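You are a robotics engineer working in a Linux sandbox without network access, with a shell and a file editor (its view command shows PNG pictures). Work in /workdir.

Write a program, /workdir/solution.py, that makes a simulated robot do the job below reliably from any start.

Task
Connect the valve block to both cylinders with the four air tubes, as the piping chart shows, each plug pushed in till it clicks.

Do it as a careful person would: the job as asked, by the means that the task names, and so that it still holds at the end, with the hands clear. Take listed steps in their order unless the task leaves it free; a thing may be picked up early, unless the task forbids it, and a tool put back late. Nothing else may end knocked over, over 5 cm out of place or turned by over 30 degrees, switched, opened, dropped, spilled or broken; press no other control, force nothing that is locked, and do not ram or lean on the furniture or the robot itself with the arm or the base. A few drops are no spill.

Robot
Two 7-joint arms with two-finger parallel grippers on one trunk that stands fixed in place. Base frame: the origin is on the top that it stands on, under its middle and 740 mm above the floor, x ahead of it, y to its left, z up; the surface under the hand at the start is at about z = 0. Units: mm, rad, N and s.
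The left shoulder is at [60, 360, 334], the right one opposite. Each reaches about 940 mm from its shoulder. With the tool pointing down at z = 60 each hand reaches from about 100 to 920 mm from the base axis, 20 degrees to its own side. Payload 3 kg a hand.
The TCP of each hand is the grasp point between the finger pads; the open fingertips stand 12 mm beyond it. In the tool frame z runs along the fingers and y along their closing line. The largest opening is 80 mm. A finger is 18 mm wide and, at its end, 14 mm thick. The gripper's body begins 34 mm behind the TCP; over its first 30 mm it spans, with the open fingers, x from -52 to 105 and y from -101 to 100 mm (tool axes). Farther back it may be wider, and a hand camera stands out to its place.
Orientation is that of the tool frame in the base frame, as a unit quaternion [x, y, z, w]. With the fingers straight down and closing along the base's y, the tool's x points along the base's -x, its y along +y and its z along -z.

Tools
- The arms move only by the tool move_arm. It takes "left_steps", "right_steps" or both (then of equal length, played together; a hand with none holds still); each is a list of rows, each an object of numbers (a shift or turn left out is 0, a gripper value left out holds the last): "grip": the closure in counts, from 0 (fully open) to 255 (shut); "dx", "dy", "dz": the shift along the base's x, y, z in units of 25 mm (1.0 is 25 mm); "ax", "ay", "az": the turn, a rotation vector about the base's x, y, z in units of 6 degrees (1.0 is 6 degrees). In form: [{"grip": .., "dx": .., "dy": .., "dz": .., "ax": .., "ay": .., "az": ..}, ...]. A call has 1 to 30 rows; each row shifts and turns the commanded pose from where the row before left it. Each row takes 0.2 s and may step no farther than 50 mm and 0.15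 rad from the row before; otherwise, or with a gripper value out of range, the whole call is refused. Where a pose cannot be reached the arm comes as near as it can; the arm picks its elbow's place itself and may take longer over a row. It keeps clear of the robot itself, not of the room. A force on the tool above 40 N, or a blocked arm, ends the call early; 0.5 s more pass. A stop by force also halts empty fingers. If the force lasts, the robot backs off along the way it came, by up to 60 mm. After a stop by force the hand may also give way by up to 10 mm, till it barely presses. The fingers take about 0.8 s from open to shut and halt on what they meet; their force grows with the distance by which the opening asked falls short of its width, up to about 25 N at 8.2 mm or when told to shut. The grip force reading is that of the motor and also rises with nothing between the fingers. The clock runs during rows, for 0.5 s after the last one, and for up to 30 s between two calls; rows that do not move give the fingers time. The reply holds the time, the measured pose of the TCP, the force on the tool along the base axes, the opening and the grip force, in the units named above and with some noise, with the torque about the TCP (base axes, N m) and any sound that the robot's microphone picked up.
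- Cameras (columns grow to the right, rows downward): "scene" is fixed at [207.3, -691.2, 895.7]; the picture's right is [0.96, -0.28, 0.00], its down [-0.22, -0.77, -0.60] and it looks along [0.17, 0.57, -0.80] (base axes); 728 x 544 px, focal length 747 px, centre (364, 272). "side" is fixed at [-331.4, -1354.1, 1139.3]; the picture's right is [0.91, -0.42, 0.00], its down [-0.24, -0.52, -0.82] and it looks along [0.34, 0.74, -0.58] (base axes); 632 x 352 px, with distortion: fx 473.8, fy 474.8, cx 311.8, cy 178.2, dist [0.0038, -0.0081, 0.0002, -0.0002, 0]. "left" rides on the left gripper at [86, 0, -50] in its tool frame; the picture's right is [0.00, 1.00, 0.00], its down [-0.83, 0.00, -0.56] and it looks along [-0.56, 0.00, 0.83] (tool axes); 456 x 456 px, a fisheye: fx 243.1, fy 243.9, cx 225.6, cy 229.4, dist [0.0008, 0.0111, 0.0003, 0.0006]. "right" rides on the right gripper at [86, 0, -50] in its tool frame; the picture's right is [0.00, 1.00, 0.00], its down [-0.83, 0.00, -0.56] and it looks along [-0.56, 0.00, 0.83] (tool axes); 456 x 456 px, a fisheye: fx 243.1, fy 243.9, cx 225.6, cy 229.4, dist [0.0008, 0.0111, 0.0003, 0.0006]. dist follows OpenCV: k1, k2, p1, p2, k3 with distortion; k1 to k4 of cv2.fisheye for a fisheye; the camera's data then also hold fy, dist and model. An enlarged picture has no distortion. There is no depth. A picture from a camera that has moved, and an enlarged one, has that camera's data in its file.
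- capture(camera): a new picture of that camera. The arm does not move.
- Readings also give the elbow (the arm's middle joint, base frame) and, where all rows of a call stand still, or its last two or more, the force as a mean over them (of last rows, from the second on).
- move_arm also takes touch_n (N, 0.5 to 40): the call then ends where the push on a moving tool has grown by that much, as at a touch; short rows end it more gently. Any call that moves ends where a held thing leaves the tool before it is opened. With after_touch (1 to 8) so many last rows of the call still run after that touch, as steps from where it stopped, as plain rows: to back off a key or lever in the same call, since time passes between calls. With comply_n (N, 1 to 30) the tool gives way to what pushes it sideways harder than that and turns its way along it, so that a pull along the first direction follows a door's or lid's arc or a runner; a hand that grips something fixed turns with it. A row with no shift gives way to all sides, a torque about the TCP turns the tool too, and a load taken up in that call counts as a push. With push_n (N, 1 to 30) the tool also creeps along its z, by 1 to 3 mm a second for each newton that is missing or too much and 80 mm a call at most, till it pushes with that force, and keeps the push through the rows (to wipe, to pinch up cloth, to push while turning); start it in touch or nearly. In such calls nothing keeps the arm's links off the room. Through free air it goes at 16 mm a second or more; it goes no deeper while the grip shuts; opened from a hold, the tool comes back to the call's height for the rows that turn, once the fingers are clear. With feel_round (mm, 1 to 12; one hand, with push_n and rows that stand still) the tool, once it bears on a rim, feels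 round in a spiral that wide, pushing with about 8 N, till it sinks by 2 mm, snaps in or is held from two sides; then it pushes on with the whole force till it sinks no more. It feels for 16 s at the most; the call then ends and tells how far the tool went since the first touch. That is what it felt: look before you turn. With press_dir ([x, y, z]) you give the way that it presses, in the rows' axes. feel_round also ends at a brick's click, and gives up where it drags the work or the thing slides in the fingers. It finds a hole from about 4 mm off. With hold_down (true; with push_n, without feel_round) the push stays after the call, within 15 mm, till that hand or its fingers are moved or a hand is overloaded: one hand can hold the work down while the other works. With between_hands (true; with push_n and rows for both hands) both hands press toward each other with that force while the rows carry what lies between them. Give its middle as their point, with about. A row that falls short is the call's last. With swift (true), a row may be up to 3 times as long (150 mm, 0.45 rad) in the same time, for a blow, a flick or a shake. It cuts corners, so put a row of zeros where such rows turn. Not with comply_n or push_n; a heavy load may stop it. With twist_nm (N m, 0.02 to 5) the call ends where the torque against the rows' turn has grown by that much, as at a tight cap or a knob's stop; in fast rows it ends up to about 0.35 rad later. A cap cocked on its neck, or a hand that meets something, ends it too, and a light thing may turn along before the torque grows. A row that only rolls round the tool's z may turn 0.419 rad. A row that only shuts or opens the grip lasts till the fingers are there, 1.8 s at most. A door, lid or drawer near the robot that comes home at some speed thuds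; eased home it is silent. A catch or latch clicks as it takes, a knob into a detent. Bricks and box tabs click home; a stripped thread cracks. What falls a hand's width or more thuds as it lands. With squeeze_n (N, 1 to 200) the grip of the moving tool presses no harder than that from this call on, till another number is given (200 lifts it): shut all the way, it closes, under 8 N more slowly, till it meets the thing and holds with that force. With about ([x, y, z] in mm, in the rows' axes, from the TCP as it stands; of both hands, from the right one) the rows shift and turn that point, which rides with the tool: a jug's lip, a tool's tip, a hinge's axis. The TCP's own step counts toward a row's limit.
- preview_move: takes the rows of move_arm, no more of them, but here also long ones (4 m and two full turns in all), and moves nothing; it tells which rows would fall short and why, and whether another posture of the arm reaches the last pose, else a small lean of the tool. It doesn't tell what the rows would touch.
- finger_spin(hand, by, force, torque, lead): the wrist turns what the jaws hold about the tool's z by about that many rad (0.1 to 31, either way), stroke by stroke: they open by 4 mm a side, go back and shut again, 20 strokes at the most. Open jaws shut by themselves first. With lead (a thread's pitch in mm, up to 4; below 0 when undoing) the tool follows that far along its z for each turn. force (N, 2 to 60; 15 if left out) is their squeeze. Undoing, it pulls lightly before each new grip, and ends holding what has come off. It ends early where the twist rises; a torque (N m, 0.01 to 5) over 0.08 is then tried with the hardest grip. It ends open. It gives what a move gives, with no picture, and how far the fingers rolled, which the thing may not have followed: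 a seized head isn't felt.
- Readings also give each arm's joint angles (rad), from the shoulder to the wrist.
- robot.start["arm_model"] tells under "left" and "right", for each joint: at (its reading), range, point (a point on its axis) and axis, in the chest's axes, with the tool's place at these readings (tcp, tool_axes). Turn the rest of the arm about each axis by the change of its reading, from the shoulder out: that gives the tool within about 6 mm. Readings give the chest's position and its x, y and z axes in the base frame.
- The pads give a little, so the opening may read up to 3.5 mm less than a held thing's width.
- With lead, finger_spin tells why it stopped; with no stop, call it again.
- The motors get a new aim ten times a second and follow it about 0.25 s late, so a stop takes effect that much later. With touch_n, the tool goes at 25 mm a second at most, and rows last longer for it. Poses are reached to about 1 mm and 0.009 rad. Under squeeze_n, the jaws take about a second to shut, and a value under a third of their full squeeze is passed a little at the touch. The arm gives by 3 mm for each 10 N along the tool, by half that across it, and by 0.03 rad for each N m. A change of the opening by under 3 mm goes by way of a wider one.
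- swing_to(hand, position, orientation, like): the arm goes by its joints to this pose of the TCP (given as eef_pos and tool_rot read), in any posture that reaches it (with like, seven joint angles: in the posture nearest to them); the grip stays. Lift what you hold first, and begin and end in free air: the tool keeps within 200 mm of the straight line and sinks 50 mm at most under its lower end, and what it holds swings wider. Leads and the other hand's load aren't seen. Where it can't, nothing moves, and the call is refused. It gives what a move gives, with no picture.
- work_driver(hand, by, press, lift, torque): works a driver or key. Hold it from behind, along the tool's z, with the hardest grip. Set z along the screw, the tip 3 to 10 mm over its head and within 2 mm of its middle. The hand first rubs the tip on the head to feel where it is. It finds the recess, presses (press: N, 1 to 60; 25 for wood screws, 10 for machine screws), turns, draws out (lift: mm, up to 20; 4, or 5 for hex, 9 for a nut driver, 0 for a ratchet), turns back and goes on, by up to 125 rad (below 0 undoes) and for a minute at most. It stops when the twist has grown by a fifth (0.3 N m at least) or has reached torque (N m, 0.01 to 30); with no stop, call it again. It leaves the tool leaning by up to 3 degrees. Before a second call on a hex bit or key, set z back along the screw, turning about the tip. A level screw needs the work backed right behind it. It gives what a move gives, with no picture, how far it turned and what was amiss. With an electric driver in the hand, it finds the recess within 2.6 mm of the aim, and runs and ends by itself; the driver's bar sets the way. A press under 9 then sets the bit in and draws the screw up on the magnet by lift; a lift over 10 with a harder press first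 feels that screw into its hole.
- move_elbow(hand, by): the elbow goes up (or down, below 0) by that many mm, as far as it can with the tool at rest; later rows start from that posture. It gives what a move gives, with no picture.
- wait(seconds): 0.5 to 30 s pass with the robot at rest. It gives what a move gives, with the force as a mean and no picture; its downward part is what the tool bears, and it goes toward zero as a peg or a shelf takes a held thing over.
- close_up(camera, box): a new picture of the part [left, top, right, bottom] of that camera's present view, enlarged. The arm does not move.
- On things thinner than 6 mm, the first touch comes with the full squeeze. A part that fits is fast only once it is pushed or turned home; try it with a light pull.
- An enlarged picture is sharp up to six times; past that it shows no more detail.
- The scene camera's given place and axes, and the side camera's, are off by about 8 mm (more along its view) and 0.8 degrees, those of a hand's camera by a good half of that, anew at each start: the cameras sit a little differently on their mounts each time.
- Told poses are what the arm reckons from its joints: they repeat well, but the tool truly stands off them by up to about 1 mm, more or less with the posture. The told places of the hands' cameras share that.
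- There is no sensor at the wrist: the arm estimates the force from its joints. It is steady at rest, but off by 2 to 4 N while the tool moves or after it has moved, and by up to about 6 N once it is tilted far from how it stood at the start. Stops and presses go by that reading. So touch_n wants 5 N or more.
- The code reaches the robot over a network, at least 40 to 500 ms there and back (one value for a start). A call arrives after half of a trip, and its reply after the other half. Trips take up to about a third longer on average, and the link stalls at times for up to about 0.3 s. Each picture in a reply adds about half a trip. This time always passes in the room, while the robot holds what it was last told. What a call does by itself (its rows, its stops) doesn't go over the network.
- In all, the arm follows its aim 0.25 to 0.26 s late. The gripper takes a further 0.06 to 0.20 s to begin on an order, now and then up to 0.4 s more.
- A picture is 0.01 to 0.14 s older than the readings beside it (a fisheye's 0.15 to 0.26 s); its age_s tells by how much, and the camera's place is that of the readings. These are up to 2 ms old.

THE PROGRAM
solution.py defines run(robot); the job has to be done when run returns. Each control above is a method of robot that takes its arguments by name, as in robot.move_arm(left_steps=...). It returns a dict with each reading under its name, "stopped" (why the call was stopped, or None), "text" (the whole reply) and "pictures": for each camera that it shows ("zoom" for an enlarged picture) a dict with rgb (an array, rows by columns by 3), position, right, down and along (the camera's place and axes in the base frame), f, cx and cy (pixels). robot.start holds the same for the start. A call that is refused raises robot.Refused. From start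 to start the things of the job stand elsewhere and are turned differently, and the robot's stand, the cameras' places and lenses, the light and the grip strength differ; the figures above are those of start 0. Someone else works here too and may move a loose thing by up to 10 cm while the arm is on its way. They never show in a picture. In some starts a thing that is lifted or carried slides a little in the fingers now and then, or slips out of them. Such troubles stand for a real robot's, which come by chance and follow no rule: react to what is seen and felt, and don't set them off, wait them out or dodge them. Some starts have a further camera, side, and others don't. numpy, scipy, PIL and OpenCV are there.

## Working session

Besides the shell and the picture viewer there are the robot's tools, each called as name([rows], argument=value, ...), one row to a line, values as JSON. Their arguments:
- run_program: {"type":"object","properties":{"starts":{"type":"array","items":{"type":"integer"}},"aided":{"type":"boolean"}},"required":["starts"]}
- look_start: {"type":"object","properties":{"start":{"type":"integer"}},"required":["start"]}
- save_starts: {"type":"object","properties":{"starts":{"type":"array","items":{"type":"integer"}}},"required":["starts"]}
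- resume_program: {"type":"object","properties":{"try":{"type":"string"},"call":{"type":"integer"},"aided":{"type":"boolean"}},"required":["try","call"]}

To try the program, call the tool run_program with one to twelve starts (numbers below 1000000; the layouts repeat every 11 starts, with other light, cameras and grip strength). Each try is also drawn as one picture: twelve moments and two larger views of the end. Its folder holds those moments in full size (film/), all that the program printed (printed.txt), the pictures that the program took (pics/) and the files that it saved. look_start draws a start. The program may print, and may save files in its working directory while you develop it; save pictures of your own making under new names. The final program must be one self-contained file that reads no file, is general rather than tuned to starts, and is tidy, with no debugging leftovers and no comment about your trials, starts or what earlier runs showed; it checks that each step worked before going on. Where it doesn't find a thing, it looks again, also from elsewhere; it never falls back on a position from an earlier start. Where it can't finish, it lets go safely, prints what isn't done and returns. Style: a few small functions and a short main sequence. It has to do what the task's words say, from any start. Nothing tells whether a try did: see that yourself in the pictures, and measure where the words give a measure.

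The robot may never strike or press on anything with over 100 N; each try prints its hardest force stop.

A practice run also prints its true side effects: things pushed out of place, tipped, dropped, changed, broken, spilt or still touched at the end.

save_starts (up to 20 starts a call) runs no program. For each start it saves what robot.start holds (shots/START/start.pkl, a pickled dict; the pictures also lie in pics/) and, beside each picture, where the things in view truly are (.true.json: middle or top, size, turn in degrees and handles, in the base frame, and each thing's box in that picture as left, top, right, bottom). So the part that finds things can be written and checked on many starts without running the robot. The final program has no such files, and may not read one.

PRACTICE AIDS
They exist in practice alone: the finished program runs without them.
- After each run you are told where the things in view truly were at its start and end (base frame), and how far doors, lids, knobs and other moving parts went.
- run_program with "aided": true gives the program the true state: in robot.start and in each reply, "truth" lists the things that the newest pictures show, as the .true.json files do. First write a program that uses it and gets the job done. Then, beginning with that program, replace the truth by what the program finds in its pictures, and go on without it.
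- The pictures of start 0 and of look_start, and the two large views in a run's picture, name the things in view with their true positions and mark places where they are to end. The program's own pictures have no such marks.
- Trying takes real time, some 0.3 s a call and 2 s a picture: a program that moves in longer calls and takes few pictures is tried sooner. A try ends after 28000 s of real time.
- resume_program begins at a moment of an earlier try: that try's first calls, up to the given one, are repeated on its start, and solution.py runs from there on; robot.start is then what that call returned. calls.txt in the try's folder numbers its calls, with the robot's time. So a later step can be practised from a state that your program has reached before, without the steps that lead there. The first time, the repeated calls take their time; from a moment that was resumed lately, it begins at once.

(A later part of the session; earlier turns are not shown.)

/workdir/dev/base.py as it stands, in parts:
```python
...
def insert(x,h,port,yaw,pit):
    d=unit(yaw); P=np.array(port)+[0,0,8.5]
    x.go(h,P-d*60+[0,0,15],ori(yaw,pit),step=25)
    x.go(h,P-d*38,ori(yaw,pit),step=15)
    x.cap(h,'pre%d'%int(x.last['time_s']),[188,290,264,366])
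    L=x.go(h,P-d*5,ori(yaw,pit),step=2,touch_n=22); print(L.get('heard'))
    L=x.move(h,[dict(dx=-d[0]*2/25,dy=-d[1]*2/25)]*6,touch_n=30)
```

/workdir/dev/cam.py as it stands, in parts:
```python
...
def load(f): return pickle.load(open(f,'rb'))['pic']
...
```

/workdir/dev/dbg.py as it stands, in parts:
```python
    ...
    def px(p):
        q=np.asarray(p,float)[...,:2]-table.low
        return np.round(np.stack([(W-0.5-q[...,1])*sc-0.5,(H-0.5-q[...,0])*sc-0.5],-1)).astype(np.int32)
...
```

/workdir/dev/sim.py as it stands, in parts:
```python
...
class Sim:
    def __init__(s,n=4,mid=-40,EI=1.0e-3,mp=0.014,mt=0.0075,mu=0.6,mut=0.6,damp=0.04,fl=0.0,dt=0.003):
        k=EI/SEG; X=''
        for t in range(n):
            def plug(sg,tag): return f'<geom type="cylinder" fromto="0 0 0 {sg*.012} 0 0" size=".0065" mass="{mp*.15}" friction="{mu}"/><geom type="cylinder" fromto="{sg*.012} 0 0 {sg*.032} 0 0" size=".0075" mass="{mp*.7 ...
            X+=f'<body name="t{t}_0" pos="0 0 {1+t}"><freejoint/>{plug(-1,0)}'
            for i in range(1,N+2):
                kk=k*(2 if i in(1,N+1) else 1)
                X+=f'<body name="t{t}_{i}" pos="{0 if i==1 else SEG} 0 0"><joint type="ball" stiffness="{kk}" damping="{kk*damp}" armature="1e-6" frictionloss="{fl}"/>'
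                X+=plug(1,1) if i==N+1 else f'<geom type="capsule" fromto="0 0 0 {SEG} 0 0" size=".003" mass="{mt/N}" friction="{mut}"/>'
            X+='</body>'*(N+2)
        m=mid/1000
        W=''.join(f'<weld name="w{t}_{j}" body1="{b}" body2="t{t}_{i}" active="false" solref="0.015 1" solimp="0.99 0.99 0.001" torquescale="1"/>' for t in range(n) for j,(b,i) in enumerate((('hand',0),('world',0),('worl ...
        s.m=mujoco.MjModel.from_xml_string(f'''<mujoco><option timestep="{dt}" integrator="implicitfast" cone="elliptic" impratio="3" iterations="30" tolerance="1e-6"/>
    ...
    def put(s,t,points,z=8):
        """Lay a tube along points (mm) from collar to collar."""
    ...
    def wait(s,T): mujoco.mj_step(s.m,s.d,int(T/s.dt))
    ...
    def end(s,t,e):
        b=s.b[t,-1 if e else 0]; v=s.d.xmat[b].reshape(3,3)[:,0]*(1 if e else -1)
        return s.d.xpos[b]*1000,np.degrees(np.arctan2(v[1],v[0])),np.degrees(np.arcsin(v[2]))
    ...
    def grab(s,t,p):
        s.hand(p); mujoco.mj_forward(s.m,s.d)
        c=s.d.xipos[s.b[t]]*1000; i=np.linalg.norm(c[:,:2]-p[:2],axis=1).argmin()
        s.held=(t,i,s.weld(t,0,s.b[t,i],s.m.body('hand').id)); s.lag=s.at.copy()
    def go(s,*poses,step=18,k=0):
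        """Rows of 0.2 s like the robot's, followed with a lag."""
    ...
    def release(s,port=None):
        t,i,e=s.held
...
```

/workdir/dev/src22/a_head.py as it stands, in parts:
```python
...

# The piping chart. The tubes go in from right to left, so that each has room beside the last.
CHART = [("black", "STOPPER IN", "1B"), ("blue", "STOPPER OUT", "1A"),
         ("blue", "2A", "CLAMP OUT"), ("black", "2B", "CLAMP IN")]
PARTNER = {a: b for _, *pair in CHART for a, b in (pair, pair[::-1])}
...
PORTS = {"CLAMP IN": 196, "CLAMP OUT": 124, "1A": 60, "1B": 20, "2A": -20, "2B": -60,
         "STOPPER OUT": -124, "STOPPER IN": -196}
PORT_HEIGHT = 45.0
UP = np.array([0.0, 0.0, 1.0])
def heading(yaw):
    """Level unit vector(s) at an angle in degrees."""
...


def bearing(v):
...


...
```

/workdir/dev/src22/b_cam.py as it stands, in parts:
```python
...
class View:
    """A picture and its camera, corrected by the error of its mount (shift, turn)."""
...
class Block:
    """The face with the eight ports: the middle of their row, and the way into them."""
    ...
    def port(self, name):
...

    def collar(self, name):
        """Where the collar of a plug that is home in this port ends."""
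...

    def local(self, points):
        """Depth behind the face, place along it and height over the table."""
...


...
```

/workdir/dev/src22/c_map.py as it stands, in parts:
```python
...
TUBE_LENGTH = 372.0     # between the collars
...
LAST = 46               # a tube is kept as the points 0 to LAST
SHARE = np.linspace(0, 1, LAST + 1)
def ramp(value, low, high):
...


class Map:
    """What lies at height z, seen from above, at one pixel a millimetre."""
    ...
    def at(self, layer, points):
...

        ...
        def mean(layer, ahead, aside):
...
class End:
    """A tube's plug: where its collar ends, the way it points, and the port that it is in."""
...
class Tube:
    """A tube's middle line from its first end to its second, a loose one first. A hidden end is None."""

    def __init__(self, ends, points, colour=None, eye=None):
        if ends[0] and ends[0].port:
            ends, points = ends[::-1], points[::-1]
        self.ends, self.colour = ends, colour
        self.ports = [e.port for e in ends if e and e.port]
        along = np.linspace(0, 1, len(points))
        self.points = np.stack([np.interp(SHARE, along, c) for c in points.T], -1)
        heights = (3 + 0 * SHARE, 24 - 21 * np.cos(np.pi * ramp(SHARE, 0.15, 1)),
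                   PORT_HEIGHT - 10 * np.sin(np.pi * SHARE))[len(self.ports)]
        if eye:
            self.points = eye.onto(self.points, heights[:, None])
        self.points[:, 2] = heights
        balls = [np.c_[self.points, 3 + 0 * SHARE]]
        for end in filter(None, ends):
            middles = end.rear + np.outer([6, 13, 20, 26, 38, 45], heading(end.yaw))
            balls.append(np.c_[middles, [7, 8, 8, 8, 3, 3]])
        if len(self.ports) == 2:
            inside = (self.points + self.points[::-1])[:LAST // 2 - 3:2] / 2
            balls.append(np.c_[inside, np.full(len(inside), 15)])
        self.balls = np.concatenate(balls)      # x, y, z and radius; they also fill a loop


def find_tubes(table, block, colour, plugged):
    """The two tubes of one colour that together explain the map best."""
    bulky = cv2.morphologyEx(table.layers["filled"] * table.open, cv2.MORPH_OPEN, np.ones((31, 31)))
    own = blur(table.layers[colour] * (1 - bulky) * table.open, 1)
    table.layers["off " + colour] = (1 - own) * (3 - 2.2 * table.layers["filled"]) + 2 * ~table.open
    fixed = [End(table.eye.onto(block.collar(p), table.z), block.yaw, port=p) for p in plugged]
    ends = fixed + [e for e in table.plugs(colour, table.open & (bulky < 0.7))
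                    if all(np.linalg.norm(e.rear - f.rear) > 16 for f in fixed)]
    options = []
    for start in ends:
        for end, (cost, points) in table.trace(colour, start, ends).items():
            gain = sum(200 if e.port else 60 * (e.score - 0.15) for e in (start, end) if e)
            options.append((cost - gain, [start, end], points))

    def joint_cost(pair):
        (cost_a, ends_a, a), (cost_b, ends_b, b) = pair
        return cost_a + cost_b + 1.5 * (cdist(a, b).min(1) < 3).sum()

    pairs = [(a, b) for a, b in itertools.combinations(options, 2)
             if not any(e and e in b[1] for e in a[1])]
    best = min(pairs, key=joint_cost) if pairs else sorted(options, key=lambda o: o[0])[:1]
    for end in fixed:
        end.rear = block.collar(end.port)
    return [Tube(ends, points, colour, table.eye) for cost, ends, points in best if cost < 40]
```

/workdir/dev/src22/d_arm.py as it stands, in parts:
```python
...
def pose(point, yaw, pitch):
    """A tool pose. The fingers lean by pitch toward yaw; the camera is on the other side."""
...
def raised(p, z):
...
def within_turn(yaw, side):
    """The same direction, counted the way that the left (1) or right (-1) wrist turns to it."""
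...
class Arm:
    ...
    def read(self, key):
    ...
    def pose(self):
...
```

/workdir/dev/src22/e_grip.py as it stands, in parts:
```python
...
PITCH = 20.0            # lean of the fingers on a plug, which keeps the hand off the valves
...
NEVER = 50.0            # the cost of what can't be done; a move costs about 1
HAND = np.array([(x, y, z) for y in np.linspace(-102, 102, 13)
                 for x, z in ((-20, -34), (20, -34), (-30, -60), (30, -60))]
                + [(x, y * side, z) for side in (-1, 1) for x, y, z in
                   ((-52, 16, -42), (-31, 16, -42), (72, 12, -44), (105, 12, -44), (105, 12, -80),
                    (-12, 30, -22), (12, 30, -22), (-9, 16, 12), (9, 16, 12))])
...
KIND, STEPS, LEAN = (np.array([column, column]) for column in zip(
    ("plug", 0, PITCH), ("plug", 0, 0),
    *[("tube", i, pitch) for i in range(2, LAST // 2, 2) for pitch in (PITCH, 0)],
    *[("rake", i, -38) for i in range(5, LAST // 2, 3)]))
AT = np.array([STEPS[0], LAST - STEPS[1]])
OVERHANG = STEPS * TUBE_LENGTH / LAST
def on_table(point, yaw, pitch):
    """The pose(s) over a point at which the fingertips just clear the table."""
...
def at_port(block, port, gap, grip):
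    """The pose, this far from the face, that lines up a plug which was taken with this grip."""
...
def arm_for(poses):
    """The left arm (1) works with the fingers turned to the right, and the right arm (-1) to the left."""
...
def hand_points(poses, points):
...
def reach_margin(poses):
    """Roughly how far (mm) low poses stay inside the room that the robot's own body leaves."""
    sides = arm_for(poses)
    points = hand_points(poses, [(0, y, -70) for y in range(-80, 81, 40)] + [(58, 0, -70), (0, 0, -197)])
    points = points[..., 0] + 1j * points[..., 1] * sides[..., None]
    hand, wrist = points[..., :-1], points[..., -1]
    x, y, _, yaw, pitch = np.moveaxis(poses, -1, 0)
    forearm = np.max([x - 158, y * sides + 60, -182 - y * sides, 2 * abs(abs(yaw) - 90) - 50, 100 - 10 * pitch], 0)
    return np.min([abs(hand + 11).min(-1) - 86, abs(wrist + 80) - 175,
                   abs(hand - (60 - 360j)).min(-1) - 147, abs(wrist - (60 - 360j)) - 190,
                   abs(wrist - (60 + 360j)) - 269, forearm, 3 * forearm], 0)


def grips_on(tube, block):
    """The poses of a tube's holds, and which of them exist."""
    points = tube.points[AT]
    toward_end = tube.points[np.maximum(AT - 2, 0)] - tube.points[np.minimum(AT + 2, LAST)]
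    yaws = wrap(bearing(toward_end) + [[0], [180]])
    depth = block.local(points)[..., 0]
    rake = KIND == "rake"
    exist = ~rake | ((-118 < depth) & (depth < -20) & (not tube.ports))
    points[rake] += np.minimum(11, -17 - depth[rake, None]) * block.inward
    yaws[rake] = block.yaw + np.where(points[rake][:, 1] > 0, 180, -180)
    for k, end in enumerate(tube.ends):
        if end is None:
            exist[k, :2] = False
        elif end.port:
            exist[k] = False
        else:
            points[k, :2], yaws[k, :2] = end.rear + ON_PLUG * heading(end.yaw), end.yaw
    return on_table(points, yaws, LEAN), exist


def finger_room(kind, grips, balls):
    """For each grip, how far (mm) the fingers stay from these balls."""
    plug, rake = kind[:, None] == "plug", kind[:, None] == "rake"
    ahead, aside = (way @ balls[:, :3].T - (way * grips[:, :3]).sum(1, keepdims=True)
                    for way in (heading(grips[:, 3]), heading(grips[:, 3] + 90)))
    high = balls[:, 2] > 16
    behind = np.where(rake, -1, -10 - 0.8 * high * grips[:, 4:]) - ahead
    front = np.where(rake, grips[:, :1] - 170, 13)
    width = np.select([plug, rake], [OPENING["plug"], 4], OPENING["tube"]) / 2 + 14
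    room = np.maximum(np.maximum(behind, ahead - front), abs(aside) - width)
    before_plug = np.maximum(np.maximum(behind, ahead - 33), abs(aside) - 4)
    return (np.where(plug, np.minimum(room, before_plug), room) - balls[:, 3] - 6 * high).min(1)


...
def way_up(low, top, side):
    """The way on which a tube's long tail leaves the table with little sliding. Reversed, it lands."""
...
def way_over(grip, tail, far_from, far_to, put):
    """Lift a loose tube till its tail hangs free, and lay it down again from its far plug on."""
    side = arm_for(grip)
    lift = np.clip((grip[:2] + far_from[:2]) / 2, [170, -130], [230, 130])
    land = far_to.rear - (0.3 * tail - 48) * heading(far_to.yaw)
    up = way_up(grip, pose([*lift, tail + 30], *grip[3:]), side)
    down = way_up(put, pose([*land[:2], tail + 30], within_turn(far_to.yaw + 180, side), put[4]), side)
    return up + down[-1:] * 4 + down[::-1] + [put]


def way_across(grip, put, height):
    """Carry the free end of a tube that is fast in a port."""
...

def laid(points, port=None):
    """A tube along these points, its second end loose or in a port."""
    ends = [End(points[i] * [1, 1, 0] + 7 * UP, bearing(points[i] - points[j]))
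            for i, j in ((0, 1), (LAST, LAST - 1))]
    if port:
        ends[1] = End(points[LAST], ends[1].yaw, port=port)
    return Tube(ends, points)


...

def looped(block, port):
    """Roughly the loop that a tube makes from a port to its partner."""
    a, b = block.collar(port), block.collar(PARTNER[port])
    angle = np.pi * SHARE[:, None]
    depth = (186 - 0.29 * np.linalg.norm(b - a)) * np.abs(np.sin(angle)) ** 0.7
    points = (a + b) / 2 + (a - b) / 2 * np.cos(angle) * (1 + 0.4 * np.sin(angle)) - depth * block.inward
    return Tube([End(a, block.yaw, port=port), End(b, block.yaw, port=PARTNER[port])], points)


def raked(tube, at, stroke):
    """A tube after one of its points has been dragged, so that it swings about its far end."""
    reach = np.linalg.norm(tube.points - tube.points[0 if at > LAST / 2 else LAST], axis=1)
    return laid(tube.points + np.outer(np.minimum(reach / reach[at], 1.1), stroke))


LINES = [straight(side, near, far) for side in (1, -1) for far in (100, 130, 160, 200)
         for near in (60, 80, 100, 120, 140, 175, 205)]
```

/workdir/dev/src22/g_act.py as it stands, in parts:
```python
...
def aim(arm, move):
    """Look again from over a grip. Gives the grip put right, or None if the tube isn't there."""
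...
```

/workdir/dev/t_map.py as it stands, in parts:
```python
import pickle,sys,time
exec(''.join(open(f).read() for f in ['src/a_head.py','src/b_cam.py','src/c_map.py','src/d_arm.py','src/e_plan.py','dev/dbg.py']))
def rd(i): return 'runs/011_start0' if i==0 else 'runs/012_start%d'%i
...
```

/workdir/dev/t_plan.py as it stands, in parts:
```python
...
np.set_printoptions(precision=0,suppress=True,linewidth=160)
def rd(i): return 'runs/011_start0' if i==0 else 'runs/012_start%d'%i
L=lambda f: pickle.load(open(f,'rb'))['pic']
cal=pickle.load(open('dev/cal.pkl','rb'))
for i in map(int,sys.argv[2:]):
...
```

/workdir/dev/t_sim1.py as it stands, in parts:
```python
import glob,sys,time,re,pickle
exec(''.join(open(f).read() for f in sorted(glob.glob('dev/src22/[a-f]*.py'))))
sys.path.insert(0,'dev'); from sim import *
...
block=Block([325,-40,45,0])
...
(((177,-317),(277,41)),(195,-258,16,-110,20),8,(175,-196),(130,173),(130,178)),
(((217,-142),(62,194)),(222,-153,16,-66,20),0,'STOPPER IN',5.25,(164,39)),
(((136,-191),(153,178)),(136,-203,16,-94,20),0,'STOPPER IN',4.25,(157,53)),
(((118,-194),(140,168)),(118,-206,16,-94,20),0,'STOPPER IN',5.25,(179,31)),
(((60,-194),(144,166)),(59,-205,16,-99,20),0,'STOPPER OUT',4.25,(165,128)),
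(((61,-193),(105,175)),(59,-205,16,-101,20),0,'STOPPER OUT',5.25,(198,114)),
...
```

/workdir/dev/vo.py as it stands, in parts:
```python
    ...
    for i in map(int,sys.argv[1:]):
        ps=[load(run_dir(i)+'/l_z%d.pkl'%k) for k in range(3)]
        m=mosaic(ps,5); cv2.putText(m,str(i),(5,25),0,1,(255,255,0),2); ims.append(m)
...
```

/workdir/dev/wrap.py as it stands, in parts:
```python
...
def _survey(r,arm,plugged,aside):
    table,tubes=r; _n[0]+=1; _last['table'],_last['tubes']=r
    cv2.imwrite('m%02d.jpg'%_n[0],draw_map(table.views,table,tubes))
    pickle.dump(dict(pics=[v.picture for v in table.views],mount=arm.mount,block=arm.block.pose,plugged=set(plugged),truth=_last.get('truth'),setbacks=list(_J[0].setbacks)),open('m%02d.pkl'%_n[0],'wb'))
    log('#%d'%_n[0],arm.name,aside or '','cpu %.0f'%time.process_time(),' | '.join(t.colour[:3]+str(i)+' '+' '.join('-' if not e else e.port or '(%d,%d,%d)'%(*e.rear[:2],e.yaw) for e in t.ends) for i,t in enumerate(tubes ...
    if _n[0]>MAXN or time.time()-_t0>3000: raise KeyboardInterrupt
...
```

```bash
cd /workdir && sed -i 's/EI=1.0e-3,mp=0.014,mt=0.0075,mu=0.6,mut=0.6,damp=0.04/EI=1.15e-3,mp=0.014,mt=0.0075,mu=0.6,mut=0.6,damp=0.3/' dev/sim.py && cat > dev/t_sim2.py <<'E'
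exec(open('dev/t_sim1.py').read().split('# (ends')[0])
def trial(port,far,hi=None,**kw):
    S=Sim(1,**kw); P=np.linspace((100,-196),(100,176),47); S.put(0,P); S.wait(0.3)
    grip=pose([100,-207.5,16],-90,20); put=at_port(block,port,48,grip)
    way=way_over(grip,427,np.array([100,176,0.]),End(np.array([far[0],block.port(port)[1]+far[1],0.]),far[2]),put)
    if hi: way=way[:-2]+[pose([*(put[:2]+hi[:2]),hi[2]],hi[3],20),raised(put,75),put]
    S.grab(0,grip); S.go(*way[:-1]); S.go(way[-1],step=5); a=S.end(0,1)
    S.go(at_port(block,port,21.5,grip),step=3)
    S.release(port); p,y,_=S.end(0,1); return '(%d,%d,%d)'%(p[0],p[1]-block.port(port)[1],y)
mu=float(sys.argv[1])
for far in [(183,287,70),(208,286,63),(235,285,58),(260,285,52),(208,310,63),(235,310,63),(235,310,75),(235,260,63),(260,310,70),(235,285,80)]:
    print(mu,far,*[trial(p,far,mu=mu,mut=mu) for p in ('STOPPER IN','STOPPER OUT','2B')])
E
export OMP_NUM_THREADS=1; python dev/t_sim2.py 0.4 > /tmp/o1 2>&1 & python dev/t_sim2.py 0.7 > /tmp/o2 2>&1; wait; paste /tmp/o1 /tmp/o2
```

```text
0.4 (183, 287, 70) (172,280,71) (171,276,70) (172,280,71)	0.7 (183, 287, 70) (173,280,70) (172,276,69) (173,280,70)
0.4 (208, 286, 63) (198,279,63) (197,278,63) (196,280,64)	0.7 (208, 286, 63) (199,279,63) (198,278,62) (197,280,63)
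0.4 (235, 285, 58) (226,281,57) (225,281,57) (222,280,57)	0.7 (235, 285, 58) (226,280,56) (226,281,56) (222,280,57)
0.4 (260, 285, 52) (249,281,52) (249,281,52) (247,280,52)	0.7 (260, 285, 52) (250,281,52) (249,281,52) (247,280,51)
0.4 (208, 310, 63) (201,294,69) (201,294,69) (199,293,69)	0.7 (208, 310, 63) (205,297,70) (207,299,70) (203,296,70)
0.4 (235, 310, 63) (221,293,64) (221,293,64) (220,293,64)	0.7 (235, 310, 63) (228,298,65) (229,299,65) (226,297,65)
0.4 (235, 310, 75) (211,293,66) (214,293,65) (214,292,65)	0.7 (235, 310, 75) (218,299,67) (223,299,66) (220,298,66)
0.4 (235, 260, 63) (218,261,50) (217,260,49) (218,263,50)	0.7 (235, 260, 63) (218,261,49) (217,260,49) (218,262,50)
0.4 (260, 310, 70) (232,291,60) (234,291,60) (234,291,60)	0.7 (260, 310, 70) (241,297,61) (245,297,61) (244,297,61)
0.4 (235, 285, 80) (211,283,61) (213,280,59) (212,282,60)	0.7 (235, 285, 80) (211,283,61) (213,280,59) (213,282,60)
```

```bash
cd /workdir && python - <<'E'
import re
def sub(f,a,b):
    s=open(f).read(); assert s.count(a)==1,(f,a,s.count(a)); open(f,'w').write(s.replace(a,b))
sub('src/a_head.py','''("blue", "2A", "CLAMP OUT"), ("black", "2B", "CLAMP IN")]''','''("black", "2B", "CLAMP IN"), ("blue", "2A", "CLAMP OUT")]''')
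sub('src/a_head.py',"# The piping chart. The tubes go in from right to left, so that each has room beside the last.","# The piping chart, in an order in which each tube's free plug comes to lie clear of the loops before it.")
# tubes carry a doubt
sub('src/c_map.py','''    def __init__(self, ends, points, colour=None, eye=None):
        if ends[0] and ends[0].port:
            ends, points = ends[::-1], points[::-1]
        self.ends, self.colour = ends, colour
''','''    def __init__(self, ends, points, eye=None, doubt=(0, 0)):
        if ends[0] and ends[0].port:
            ends, points = ends[::-1], points[::-1]
        self.ends, self.doubt = ends, np.interp(SHARE, [0, 1], doubt)
''')
sub('src/c_map.py','''        balls = [np.c_[self.points, 3 + 0 * SHARE]]
        for end in filter(None, ends):
            middles = end.rear + np.outer([6, 13, 20, 26, 38, 45], heading(end.yaw))
            balls.append(np.c_[middles, [7, 8, 8, 8, 3, 3]])
        if len(self.ports) == 2:
            inside = (self.points + self.points[::-1])[:LAST // 2 - 3:2] / 2
            balls.append(np.c_[inside, np.full(len(inside), 15)])
        self.balls = np.concatenate(balls)      # x, y, z and radius; they also fill a loop
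''','''        balls = [np.c_[self.points, 3 + 0 * SHARE, self.doubt]]
        for end, spread in zip(ends, doubt):
            if end:
                middles = end.rear + np.outer([6, 13, 20, 26, 38, 45], heading(end.yaw))
                balls.append(np.c_[middles, [7, 8, 8, 8, 3, 3], [spread] * 6])
        if len(self.ports) == 2:
            inside = (self.points + self.points[::-1])[:LAST // 2 - 3:2] / 2
            balls.append(np.c_[inside, [(15, 0)] * len(inside)])
        self.balls = np.concatenate(balls)      # x, y, z, radius and doubt; they also fill a loop
''')
sub('src/c_map.py','Tube(ends, points, colour, table.eye)','Tube(ends, points, table.eye)')
sub('src/c_map.py','''A hidden end is None."""''','''A hidden end is None.

    The doubt tells by how many mm each end of a tube that is only foreseen may lie elsewhere.
    """''')
f='src/e_grip.py'
sub(f,'for i in range(5, LAST // 2, 3)]','for i in range(4, LAST // 2 + 1, 2)]')
sub(f,'''    points = hand_points(poses, [(0, y, -70) for y in range(-80, 81, 40)] + [(58, 0, -70), (0, 0, -197)])
    points = points[..., 0] + 1j * points[..., 1] * sides[..., None]
    hand, wrist = points[..., :-1], points[..., -1]
    x, y, _, yaw, pitch = np.moveaxis(poses, -1, 0)
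    forearm = np.max([x - 158, y * sides + 60, -182 - y * sides, 2 * abs(abs(yaw) - 90) - 50, 100 - 10 * pitch], 0)
    return np.min([abs(hand + 11).min(-1) - 86, abs(wrist + 80) - 175,
                   abs(hand - (60 - 360j)).min(-1) - 147, abs(wrist - (60 - 360j)) - 190,
                   abs(wrist - (60 + 360j)) - 269, forearm, 3 * forearm], 0)
''','''    points = hand_points(poses, [(0, y, -70) for y in range(-80, 81, 40)]
                         + [(58, 0, -70), (0, 0, -120), (0, 0, -197)])
    points = points[..., 0] + 1j * points[..., 1] * sides[..., None]
    hand, flange, wrist = points[..., :-2], points[..., -2], points[..., -1]
    return np.min([abs(hand + 11).min(-1) - 86, abs(wrist + 80) - 175,
                   abs(hand - (60 - 360j)).min(-1) - 147, abs(wrist - (60 - 360j)) - 190,
                   abs(flange - (60 + 360j)) - 290], 0)
''')
sub(f,'exist = ~rake | ((-118 < depth) & (depth < -20) & (not tube.ports))','exist = np.where(rake, (-118 < depth) & (depth < -17) & (not tube.ports), OVERHANG < 200 - 100 * len(tube.ports))')
sub(f,'''    """For each grip, how far (mm) the fingers stay from these balls."""''','''    """How far (mm) the fingers stay, at each grip, from each of these balls."""''')
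sub(f,'return (np.where(plug, np.minimum(room, before_plug), room) - balls[:, 3] - 6 * high).min(1)','return np.where(plug, np.minimum(room, before_plug), room) - balls[:, 3] - 6 * high')
sub(f,'''    land = far_to.rear - (0.3 * tail - 48) * heading(far_to.yaw)
    up = way_up(grip, pose([*lift, tail + 30], *grip[3:]), side)
    down = way_up(put, pose([*land[:2], tail + 30], within_turn(far_to.yaw + 180, side), put[4]), side)
''','''    behind, aim = 0.3 * tail - 48, far_to.rear - [SPRING, 0, 0]
    least = np.degrees(np.arccos(max((aim[0] - 100) / behind, -0.55))) if aim[0] < 100 else 0
    yaw = np.sign(far_to.yaw) * max(abs(far_to.yaw), least)
    land = aim - behind * heading(yaw)
    up = way_up(grip, pose([*lift, tail + 30], *grip[3:]), side)
    down = way_up(put, pose([*land[:2], tail + 30], within_turn(yaw + 180, side), put[4]), side)
''')
sub(f,'''    behind, aim = 0.3 * tail - 48, far_to.rear - [SPRING, 0, 0]''','''    behind, aim = 0.3 * tail - 48, far_to.rear + [20 if put[2] > PORT_HEIGHT else -12, 0, 0]''')
s=open(f).read()
s=s[:s.index('def laid(')]+'''def laid(points, doubt, port=None):
    """A tube along these points, its second end loose or in a port."""
    ends = [End(points[i] * [1, 1, 0] + 7 * UP, bearing(points[i] - points[j]))
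            for i, j in ((0, 1), (LAST, LAST - 1))]
    if port:
        ends[1] = End(points[LAST], ends[1].yaw, port=port)
    return Tube(ends, points, doubt=doubt)


def straight(side, near, far):
    """A tube as an arm lays it across the table, with its ends this far ahead of the robot."""
    along = heading(side * np.degrees(np.arccos((far - near) / TUBE_LENGTH)))
    return laid([near, -196 * side, 0] + np.outer(SHARE, along) * TUBE_LENGTH, (3, 22))


def bent(block, port, load):
    """The curve of a tube that is fast in a port, held by its free plug's friction on the table."""
    angles, bend = [0.0], 0.0
    for _ in range(LAST - 1):
        bend += load * np.sin(angles[-1] - np.radians(97)) / LAST
        angles.append(angles[-1] + bend / LAST)
    turns = np.degrees(np.array(angles[::-1]) - angles[-1]) * np.sign(PORTS[port] - PORTS[PARTNER[port]])
    steps = np.r_[[0 * UP], heading(block.yaw + 180 + turns) * TUBE_LENGTH / LAST]
    return laid((block.collar(port) + steps.cumsum(0))[::-1], (18, 0), port)


'''+s[s.index('def looped('):]
s=s.replace("return laid(tube.points + np.outer(np.minimum(reach / reach[at], 1.1), stroke))","return laid(tube.points + np.outer(np.minimum(reach / reach[at], 1.1), stroke), (12, 12))")
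s=s.replace('''for far in (100, 130, 160, 200)
         for near in (60, 80, 100, 120, 140, 175, 205)]''','''for far in (85, 115, 150, 195)
         for near in (60, 80, 100, 120, 140, 170, 200)]''')
open(f,'w').write(s)
E
cat > src/f_plan.py <<'E'
# ---------------------------------------------------------------- choosing the next move

# A pile is the tubes as (colour, tube) pairs; where two of them cross, the later one lies on top.
# A step of a plan: the tube at this place in the pile, taken by this hold, comes to lie like after.
Step = namedtuple("Step", "cost place hold after")
# A step made ready for an arm: grip, go along way, then push the plug into port or let go.
Move = namedtuple("Move", "kind colour grip way port")
# About how many moves follow a hold that doesn't lead to a port.
FURTHER = np.where(KIND == "rake", 2.5, 1 + OVERHANG / 300)


def next_pair(pile):
    """The colour and ports that the next loose tube goes to; none while one is half connected."""
    filled = {port for _, tube in pile for port in tube.ports}
    if all(PARTNER[port] in filled for port in filled):
        for colour, *ports in CHART:
            if not filled & set(ports) and any(c == colour and not tube.ports for c, tube in pile):
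                return colour, tuple(ports)
    return None, ()


def moved(pile, step):
    return pile[:step.place] + pile[step.place + 1:] + ((pile[step.place][0], step.after),)


class Planner:
    """Searches for the cheapest steps from the tubes as they are seen to four loops."""

    def __init__(self, table, block, pile, setbacks):
        self.table, self.block, self.pile, self.setbacks = table, block, tuple(pile), setbacks
        brass = cv2.morphologyEx(table.layers["brass"], cv2.MORPH_OPEN, np.ones((9, 9))) > 0.5
        bulky = cv2.morphologyEx(table.layers["filled"] * table.open * table.seen, cv2.MORPH_OPEN,
                                 np.ones((41, 41))) > 0.7
        tops = np.select([bulky, brass, ~table.seen], [175.0, 42.0, 55.0], -50.0)
        tops[[0, -1]] = tops[:, [0, -1]] = 55.0
        table.layers["top"] = cv2.dilate(tops, np.ones((11, 11)))
        table.layers["gap"] = cv2.distanceTransform((~brass).astype(np.uint8), cv2.DIST_L2, 3)
        self.lines = [line for line in LINES if table.at("gap", line.balls).min() > 30]
        self.bends = {port: [bent(block, port, load) for load in np.arange(2.25, 5.1, 0.25)] for port in PORTS}
        self.loops = {port: looped(block, port) for port in PORTS}
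        for name in ("holds", "crowding", "crossing", "plugging", "in_the_way", "rake", "ranked"):
            setattr(self, name, functools.cache(getattr(self, name)))

    def awkwardness(self, poses):
        """The cost of low poses for their nearness to the robot, the block and other things."""
        points = hand_points(poses, HAND)
        depth, along, z = np.moveaxis(self.block.local(points), -1, 0)
        top = self.table.at("top", points)
        for front, width, height in ((-9, 255, 7), (-2, 262, 83), (1, 62, 109), (22, 62, 132)):
            top = np.maximum(top, np.where((depth > front) & (abs(along) < width), height, -50))
        margin = reach_margin(poses)
        cost = 0.4 * ramp(-margin, -20, 0) + 10 * ramp(-margin, 0, 25)
        for place, weight in self.setbacks:
            cost += weight * (abs(poses - place).max(-1) < 12)
        return cost + NEVER * ((z < top).any(-1) | (margin < -25))

    def hazard(self, before, after):
        """The cost of a tube's sliding from one place to another near things that it could upset."""
        gaps = self.table.at("gap", np.linspace(before, before * 0 + after, 9)).min(1)
        return max(0, min(gaps[0], 45) - gaps.min()) / 8

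    def holds(self, tube):
        """The poses of a tube's holds, and what each costs whatever the other tubes do."""
        grips, exist = grips_on(tube, self.block)
        cost = self.awkwardness(grips) + NEVER * ~exist + OVERHANG / 500 * (KIND == "tube")
        if tube.ports and tube.doubt[0]:
            shifts = np.outer([-1, 1], [tube.doubt[0], 0, 0, 0, 0])[:, None]
            cost[0, :2] += 0.25 * np.minimum(self.awkwardness(grips[0, :2] + shifts), 3).sum(0)
        return grips, cost + self.hazard(tube.points, [200, 0, 0]) * (KIND != "rake")

    def crowding(self, tube, other):
        """For each hold on a tube, the cost of another one's being near the fingers or under the hand."""
        grips, own = self.holds(tube)
        cost, usable = np.zeros(own.shape), own < NEVER
        room = finger_room(KIND[usable], grips[usable], other.balls)
        spread = 5 + np.hypot(tube.doubt[AT[usable], None], other.balls[:, 4])
        cost[usable] = (0.4 * ramp(-room, -25, -4) + 7 * ramp(-room / spread, -1, 1)).max(1)
        if other.ports:
            depth, along, z = np.moveaxis(self.block.local(hand_points(grips, HAND)), -1, 0)
            for port in other.ports:
                cost += NEVER * ((depth > -46) & (abs(along - PORTS[port]) < 14) & (z < 57)).any(-1)
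        return cost

    def crossing(self, a, b):
        """How likely it is that two tubes lie across each other."""
        a, b = a.balls, b.balls
        spread = 5 + np.hypot(a[:, 4, None], b[:, 4])
        return ramp((a[:, 3, None] + b[:, 3] - cdist(a[:, :2], b[:, :2])) / spread, -1, 0.3).max()

    def costs(self, pile, place, most=np.inf):
        """The cost of each hold on the tube at this place in the pile."""
        tube = pile[place][1]
        cost = self.holds(tube)[1]
        for k, (_, other) in enumerate(pile):
            if k != place:
                burden = (k > place) * self.crossing(tube, other) * (BURDEN + 1.5 * bool(other.ports))
                late = 2.5 * bool(other.ports)
                cost = cost + np.minimum(self.crowding(tube, other) + np.where(KIND == "rake", late, burden), most)
        return cost

    def plugging(self, tube, port):
        """The cost of each hold for putting its plug into a port, so that a plain loop comes of it."""
        grips = self.holds(tube)[0]
        turn = np.sign(PORTS[PARTNER[port]] - PORTS[port])
        clear_of_valves = (LEAN == PITCH) | (abs(PORTS[port]) > 170)
        in_reach = (LEAN == 0) | (arm_for(grips) * self.block.port(port)[1] > -315)
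        fits = (KIND == "plug") & (grips[..., 3] * turn < 30 * bool(tube.ports)) & clear_of_valves & in_reach
        return np.where(fits, 0.1 * (LEAN == 0) + 1.0 * (turn < 0 and not tube.ports), NEVER)

    def in_the_way(self, other, port):
        """What another tube adds to the cost of each way in which a tube from this port may come to lie."""
        costs = np.array([self.crowding(bend, other)[0, 0] for bend in self.bends[port]])
        if other.ports:
            return costs
        return np.minimum(costs + 2 * self.crossing(other, self.loops[port]), 1.6)

    def guess(self, pile):
        """About how many moves are still needed, besides plugging in."""
        next_colour, ports = next_pair(pile)
        total, starts = 0, []
        for place, (colour, tube) in enumerate(pile):
            if len(tube.ports) == 2:
                continue
            costs = self.costs(pile, place, 1.6)
            usual = self.plugging(tube, PARTNER[tube.ports[0]] if tube.ports else "2B")
            moves = min((costs + np.minimum(usual, FURTHER + len(tube.ports))).min(), 8)
            total += moves
            for port, extra in zip(ports, (0, 1.0)) if colour == next_colour and not tube.ports else ():
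                landing = [self.holds(bend)[1][0, 0] for bend in self.bends[port]] + sum(
                    (self.in_the_way(other, port) for _, other in pile if other is not tube), np.zeros(1))
                starts.append((costs + np.minimum(self.plugging(tube, port), FURTHER + extra)).min() - moves + landing.min())
        return total + min(min(starts, default=0), 8)

    def rake(self, tube, hold):
        """Where a rake's stroke ends, how the tube lies then, and what that costs."""
        grip = self.holds(tube)[0][hold]
        stroke = -(self.block.local(grip[:3])[0] + 135) * self.block.inward
        stop, after = on_table(grip[:3] + stroke, grip[3], -25), raked(tube, AT[hold], stroke)
        cost = self.awkwardness(stop) + self.hazard(tube.points, after.points) + abs(OVERHANG[hold] - 90) / 250
        return stop, after, cost

    def steps(self, pile):
        """The steps that a pile allows, each with its easiest hold."""
        next_colour, ports = next_pair(pile)
        filled = [port for _, tube in pile for port in tube.ports]
        price = 1 + 0.04 * len(filled)
        for place, (colour, tube) in enumerate(pile):
            if len(tube.ports) == 2:
                continue
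            others = [other for _, other in pile if other is not tube]
            grips, costs = self.holds(tube)[0], self.costs(pile, place)
            choices = []
            if tube.ports and PARTNER[tube.ports[0]] not in filled:
                port = PARTNER[tube.ports[0]]
                choices.append((self.plugging(tube, port), self.loops[port]))
            elif not tube.ports and colour == next_colour:
                choices += [(self.plugging(tube, port), after) for port in ports for after in self.bends[port]]
            for after in self.bends[tube.ports[0]] if tube.ports else self.lines:
                if after is not tube and after not in others:
                    puts, awkward = self.holds(after)
                    unfit = (KIND == "rake") | (arm_for(grips) != arm_for(puts[0]))
                    room = awkward[0] + sum(self.crowding(after, other)[0] for other in others)
                    across = sum(self.crossing(after, other) * (0.15 + 3 * bool(other.ports))
                                 for other in others) if not tube.ports else 1
                    choices.append((price + across + 0.6 * room + NEVER * unfit, after))
            for extra, after in choices:
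                hold = divmod((costs + extra).argmin(), KIND.shape[1])
                yield Step((costs + extra)[hold], place, hold, after)
            for hold in zip(*np.nonzero((KIND == "rake") & (costs < NEVER))):
                _, after, extra = self.rake(tube, hold)
                yield Step(costs[hold] + extra + price, place, hold, after)

    def ranked(self, pile):
        """The steps that a pile allows, the most promising first."""
        now = self.guess(pile)

        def rank(step):
            plugs = len(step.after.ports) - len(pile[step.place][1].ports)
            gain = now - self.guess(moved(pile, step))
            return step.cost - 1.3 * gain - 0.5 * plugs + 3 * (gain < 0.2 and not plugs)

        steps = sorted((step for step in self.steps(pile) if step.cost < 12), key=lambda step: step.cost)
        return sorted(steps[:150], key=rank)

    def cost_to_finish(self, pile):
        """The cost of going on with the most promising step each time."""
        total, passed = 0, {pile}
        while any(len(tube.ports) < 2 for _, tube in pile):
            step = next((step for step in self.ranked(pile) if moved(pile, step) not in passed), None)
            if not step or len(passed) > 18:
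                return total + 3 * sum(2 - len(tube.ports) for _, tube in pile)
            total, pile = total + step.cost, moved(pile, step)
            passed.add(pile)
        return total

    def best_steps(self):
        """The steps for now, best first: the promising ones are judged by playing them to the end."""
        steps = self.ranked(self.pile)
        sorts = [(step.place, KIND[step.hold] == "rake", len(step.after.ports)) for step in steps]
        played = [step for i, step in enumerate(steps) if sorts[:i].count(sorts[i]) < 2][:9]
        if not played or len(played[0].after.ports) < 2:
            played.sort(key=lambda step: 1.2 * step.cost + self.cost_to_finish(moved(self.pile, step)))
        return played + steps

    def move(self, step):
        (colour, tube), hold, after = self.pile[step.place], step.hold, step.after
        kind, grip = KIND[hold], self.holds(tube)[0][hold]
        port = next((p for p in after.ports if p not in tube.ports), None)
        if port:
            put = at_port(self.block, port, 48, grip)
        else:
            put = self.holds(after)[0][0, hold[1]] + [0, 0, 4, 0, 0]
        if kind == "rake":
            way = [self.rake(tube, hold)[0]]
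        elif tube.ports:
            way = way_across(grip, put, 115 if port else 60 + 0.4 * OVERHANG[hold])
        else:
            way = way_over(grip, TUBE_LENGTH + 55 - OVERHANG[hold], tube.points[LAST * (1 - hold[0])],
                           after.ends[0 if port else 1], put)
        return Move(kind, colour, grip, way, port)


BURDEN = 1.0
E
cat > dev/episode.py <<'E'
"""Whole jobs on my own tube model: python dev/episode.py TAG 'SETTINGS' SEED..."""
import pickle,sys,time,glob,os
SRC=os.environ.get('SRC','src')
exec(''.join(open(f).read() for f in sorted(glob.glob(SRC+'/[a-f]*.py'))))
sys.path.insert(0,'dev'); from sim import Sim,N
np.set_printoptions(precision=0,suppress=True,linewidth=160)
ORDER='true'; VERB=0; RANDOM=0; CAP=30
tag=sys.argv[1]; exec(sys.argv[2])
def layout(i):
    f='v/lay%d.pkl'%i
    if not os.path.exists(f):
        rd='runs/011_start0' if i==0 else 'runs/012_start%d'%i
        cal=pickle.load(open('dev/cal.pkl','rb')); block=Block(cal[i,'l'][0])
        views=[View(pickle.load(open(rd+'/l_z%d.pkl'%k,'rb'))['pic'],cal[i,'l'][1]) for k in range(3)]
        table=Map(views,block,6,(-60,-500),(350,380))
        T=[(c,t.points) for c in ('blue','black') for t in find_tubes(table,block,c,[])]
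        table.eye=None; table.layers={k:table.layers[k].astype(np.float32) for k in ('brass','filled')}; del table.points
        pickle.dump((table.__dict__,block.pose,T),open(f,'wb'))
    d,b,T=pickle.load(open(f,'rb')); table=Map.__new__(Map); table.__dict__=d
    return table,Block(b),T
def observe(S,block,t):
    ends=[]
    for e in (0,1):
        p,y,_=S.end(t,e); port=S.ports[t][e]
        ends.append(End(block.collar(port),block.yaw,port=port) if port else End(p*[1,1,0]+7*UP,y))
    return Tube(ends,S.points(t).copy())
def above(S,a,b):
    A,B=S.points(a),S.points(b); f=lambda P:np.stack([np.interp(np.linspace(0,N,120),np.arange(N+1),c) for c in P.T],-1)
    A,B=f(A),f(B); D=cdist(A[:,:2],B[:,:2]); i,j=np.unravel_index(D.argmin(),D.shape)
    return 0 if D.min()>4 else np.sign(A[i,2]-B[j,2])
def draw(S,cols,block,move,text):
    im=np.full((210,400,3),(120,165,205),np.uint8); px=lambda P:np.round(np.stack([180-np.asarray(P)[...,1]*.45,170-np.asarray(P)[...,0]*.45],-1)).astype(np.int32)
    cv2.rectangle(im,px([385,block.middle[1]+250]),px([325,block.middle[1]-250]),(170,170,170),-1)
    for c,r in (((0,0),47),((40,360),85),((40,-360),85),((240,block.middle[1]-305),13)): cv2.circle(im,px(c),int(r*.45),(230,230,230),-1)
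    segs=[(P[k:k+2,2].mean(),P[k:k+2],t,2) for t in range(4) for P in [S.points(t)] for k in range(N)]
    segs+=[(p[2],np.array([p+3*heading(y),p+36*heading(y)]),t,5) for t in range(4) for e in (0,1) for p,y,_ in [S.end(t,e)]]
    for z,P,t,w in sorted(segs,key=lambda s:s[0]): cv2.polylines(im,[px(P)],False,[(255,120,0),(255,190,90),(0,0,0),(80,60,80)][t],w,cv2.LINE_AA)
    if move: cv2.circle(im,px(move.grip),5,(0,0,255),1); cv2.circle(im,px(move.way[-1]),4,(0,160,0),1)
    cv2.putText(im,text,(3,205),0,0.45,(0,0,0),1); return im
def episode(seed):
    rng=np.random.default_rng(seed); table,block,T=layout(seed%11); cols=[c for c,_ in T]
    mu=rng.uniform(.4,.8); S=Sim(4,mid=block.middle[1],mu=mu,mut=mu); brass=np.array([240,block.middle[1]-305])
    for t in range(4): S.put(t,[(-900-30*t,-186),(-900-30*t,186)])
    order=list(rng.permutation(4))
    for t in order:
        P=T[t][1]
        while RANDOM:
            c=np.array([rng.uniform(50,305),rng.uniform(-110,95)+block.middle[1]*.5,0]); P=c+np.outer(SHARE-.5,heading(90+rng.normal(0,13)))*372
            Q=laid(P,(0,0)).balls[:,:2]
            if Q[:,0].max()<312 and Q[:,0].min()>0 and cdist(Q,[(0,0)]).min()>52 and cdist(Q,[(40,360),(40,-360)]).min()>100 and cdist(Q,[brass]).min()>30: break
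        S.put(t,P,z=22); S.wait(0.5)
    known=list(order) if ORDER=='true' else list(rng.permutation(4))
    setbacks=[]; ims=[]; hist=''; events=[]; t0=time.time(); done=False
    for n in range(CAP):
        if ORDER=='true' or (ORDER=='colour' and n==0):
            wins={a:sum(above(S,a,b) for b in range(4) if b!=a and (ORDER=='true' or cols[a]!=cols[b])) for a in range(4)}
            for _ in range(3):
              for a,b in itertools.combinations(list(known),2):
                if (ORDER=='true' or cols[a]!=cols[b]) and known.index(a)<known.index(b) and above(S,a,b)>0: known.remove(a); known.insert(known.index(b)+1,a)
        if ORDER=='none': known=sorted(rng.permutation(4),key=lambda t:sum(map(bool,S.ports[t])))
        pile=[(cols[t],observe(S,block,t)) for t in known]
        if all(len(t.ports)==2 for _,t in pile): done=True; break
        move=None
        for _ in range(6):
            P=Planner(table,block,pile,setbacks); step=(P.best_steps() or [None])[0]
            if not step: break
            move=P.move(step)
            if reach_margin(move.grip)>-4: break
            setbacks.append((move.grip,NEVER)); move=None
        if not move: events.append('stuck'); break
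        t=known[step.place]; tube=pile[step.place][1]
        kind='F' if len(step.after.ports)==2 else 'S' if move.port else 'k' if move.kind=='rake' else 'b' if tube.ports else 'r'
        ims.append(draw(S,cols,block,move,'%d %s c%.1f %s %s'%(n,kind,step.cost,move.kind,'-> %d,%d'%(step.after.ends[0].rear[0],step.after.ends[1].rear[0]))))
        before=[S.points(k).copy() for k in range(4)]; S.film=[]
        if kind=='k':
            S.rake(move.grip,move.way[0]); setbacks.append((move.grip,1.0))
        else:
            balls=np.concatenate([o.balls for _,o in pile if o is not tube and len(o.ports)<2]+[np.array([[9e3,0,0,0,0]])])
            if finger_room(np.array([move.kind]),move.grip[None],balls).min()<rng.normal(-1,1.5):
                hist+='x'; setbacks.append((move.grip,1.5)); continue
            way=[w.copy() for w in move.way]
            if kind in 'rS':
                off=rng.normal(-12 if kind=='S' else 15 if step.after.ends[1].rear[0]<180 else 0,15)
                for w,k in zip(way[7:],[1,1,1,1,1,1,.7,.45,.2]): w[0]+=off*k
            S.grab(t,move.grip); S.go(*way[:-1]); S.go(way[-1],step=5)
            if move.port: S.go(at_port(block,move.port,21.5,move.grip),step=3)
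            S.release(move.port); known.remove(t); known.append(t)
        hist+=kind
        far=max(np.linalg.norm(S.points(k)-before[k],axis=1).max() for k in range(4) if k!=t)
        if far>90 and kind!='k': hist+='!'
        pts=np.array([p for _,ps in S.film for p in ps]).reshape(-1,3); pts=pts[pts[:,2]<45]
        if cdist(pts[:,:2],[brass]).min()<14: events.append('brass@%d'%n)
        if min(S.points(k)[:,0].min() for k in range(4))<-60: events.append('edge@%d'%n)
        if not np.isfinite(S.d.qpos).all() or S.d.qpos[2]>0.9: events.append('nan'); break
    ims.append(draw(S,cols,block,None,'end'))
    while len(ims)%5: ims.append(0*ims[0])
    cv2.imwrite('v/E%s_%d.png'%(tag,seed),np.vstack([np.hstack(ims[j:j+5]) for j in range(0,len(ims),5)]))
    print(tag,seed,'L%d'%(seed%11),'ok' if done else 'FAIL',n,hist,*events[:3],'%.0fs'%(time.time()-t0),flush=True)
for s in sys.argv[3:]: episode(int(s))
E
export OMP_NUM_THREADS=1; (timeout 560 python dev/episode.py a "" 10 0 1 > /tmp/o1 2>&1 & timeout 560 python dev/episode.py a "" 7 3 4 > /tmp/o2 2>&1; wait; cat /tmp/o1 /tmp/o2)
```

```text
a 10 L10 FAIL 29 rSrrrrrrrrrbrrkkkkkkbFkrSFrrrr 176s
a 0 L0 FAIL 8 rkkrSFSF stuck 54s
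a 1 L1 FAIL 29 rrkrrrrrrkkkkkkrkkrSFxxxxxxxxx 163s
a 7 L7 FAIL 29 kkrrkkkkkkkrSrrrFrrkkkkkkkkkkk 151s
a 3 L3 ok 20 krrrrrrkrSFrrSFSFrSF 138s
a 4 L4 FAIL 10 rrrrSFSFSF stuck 65s
```

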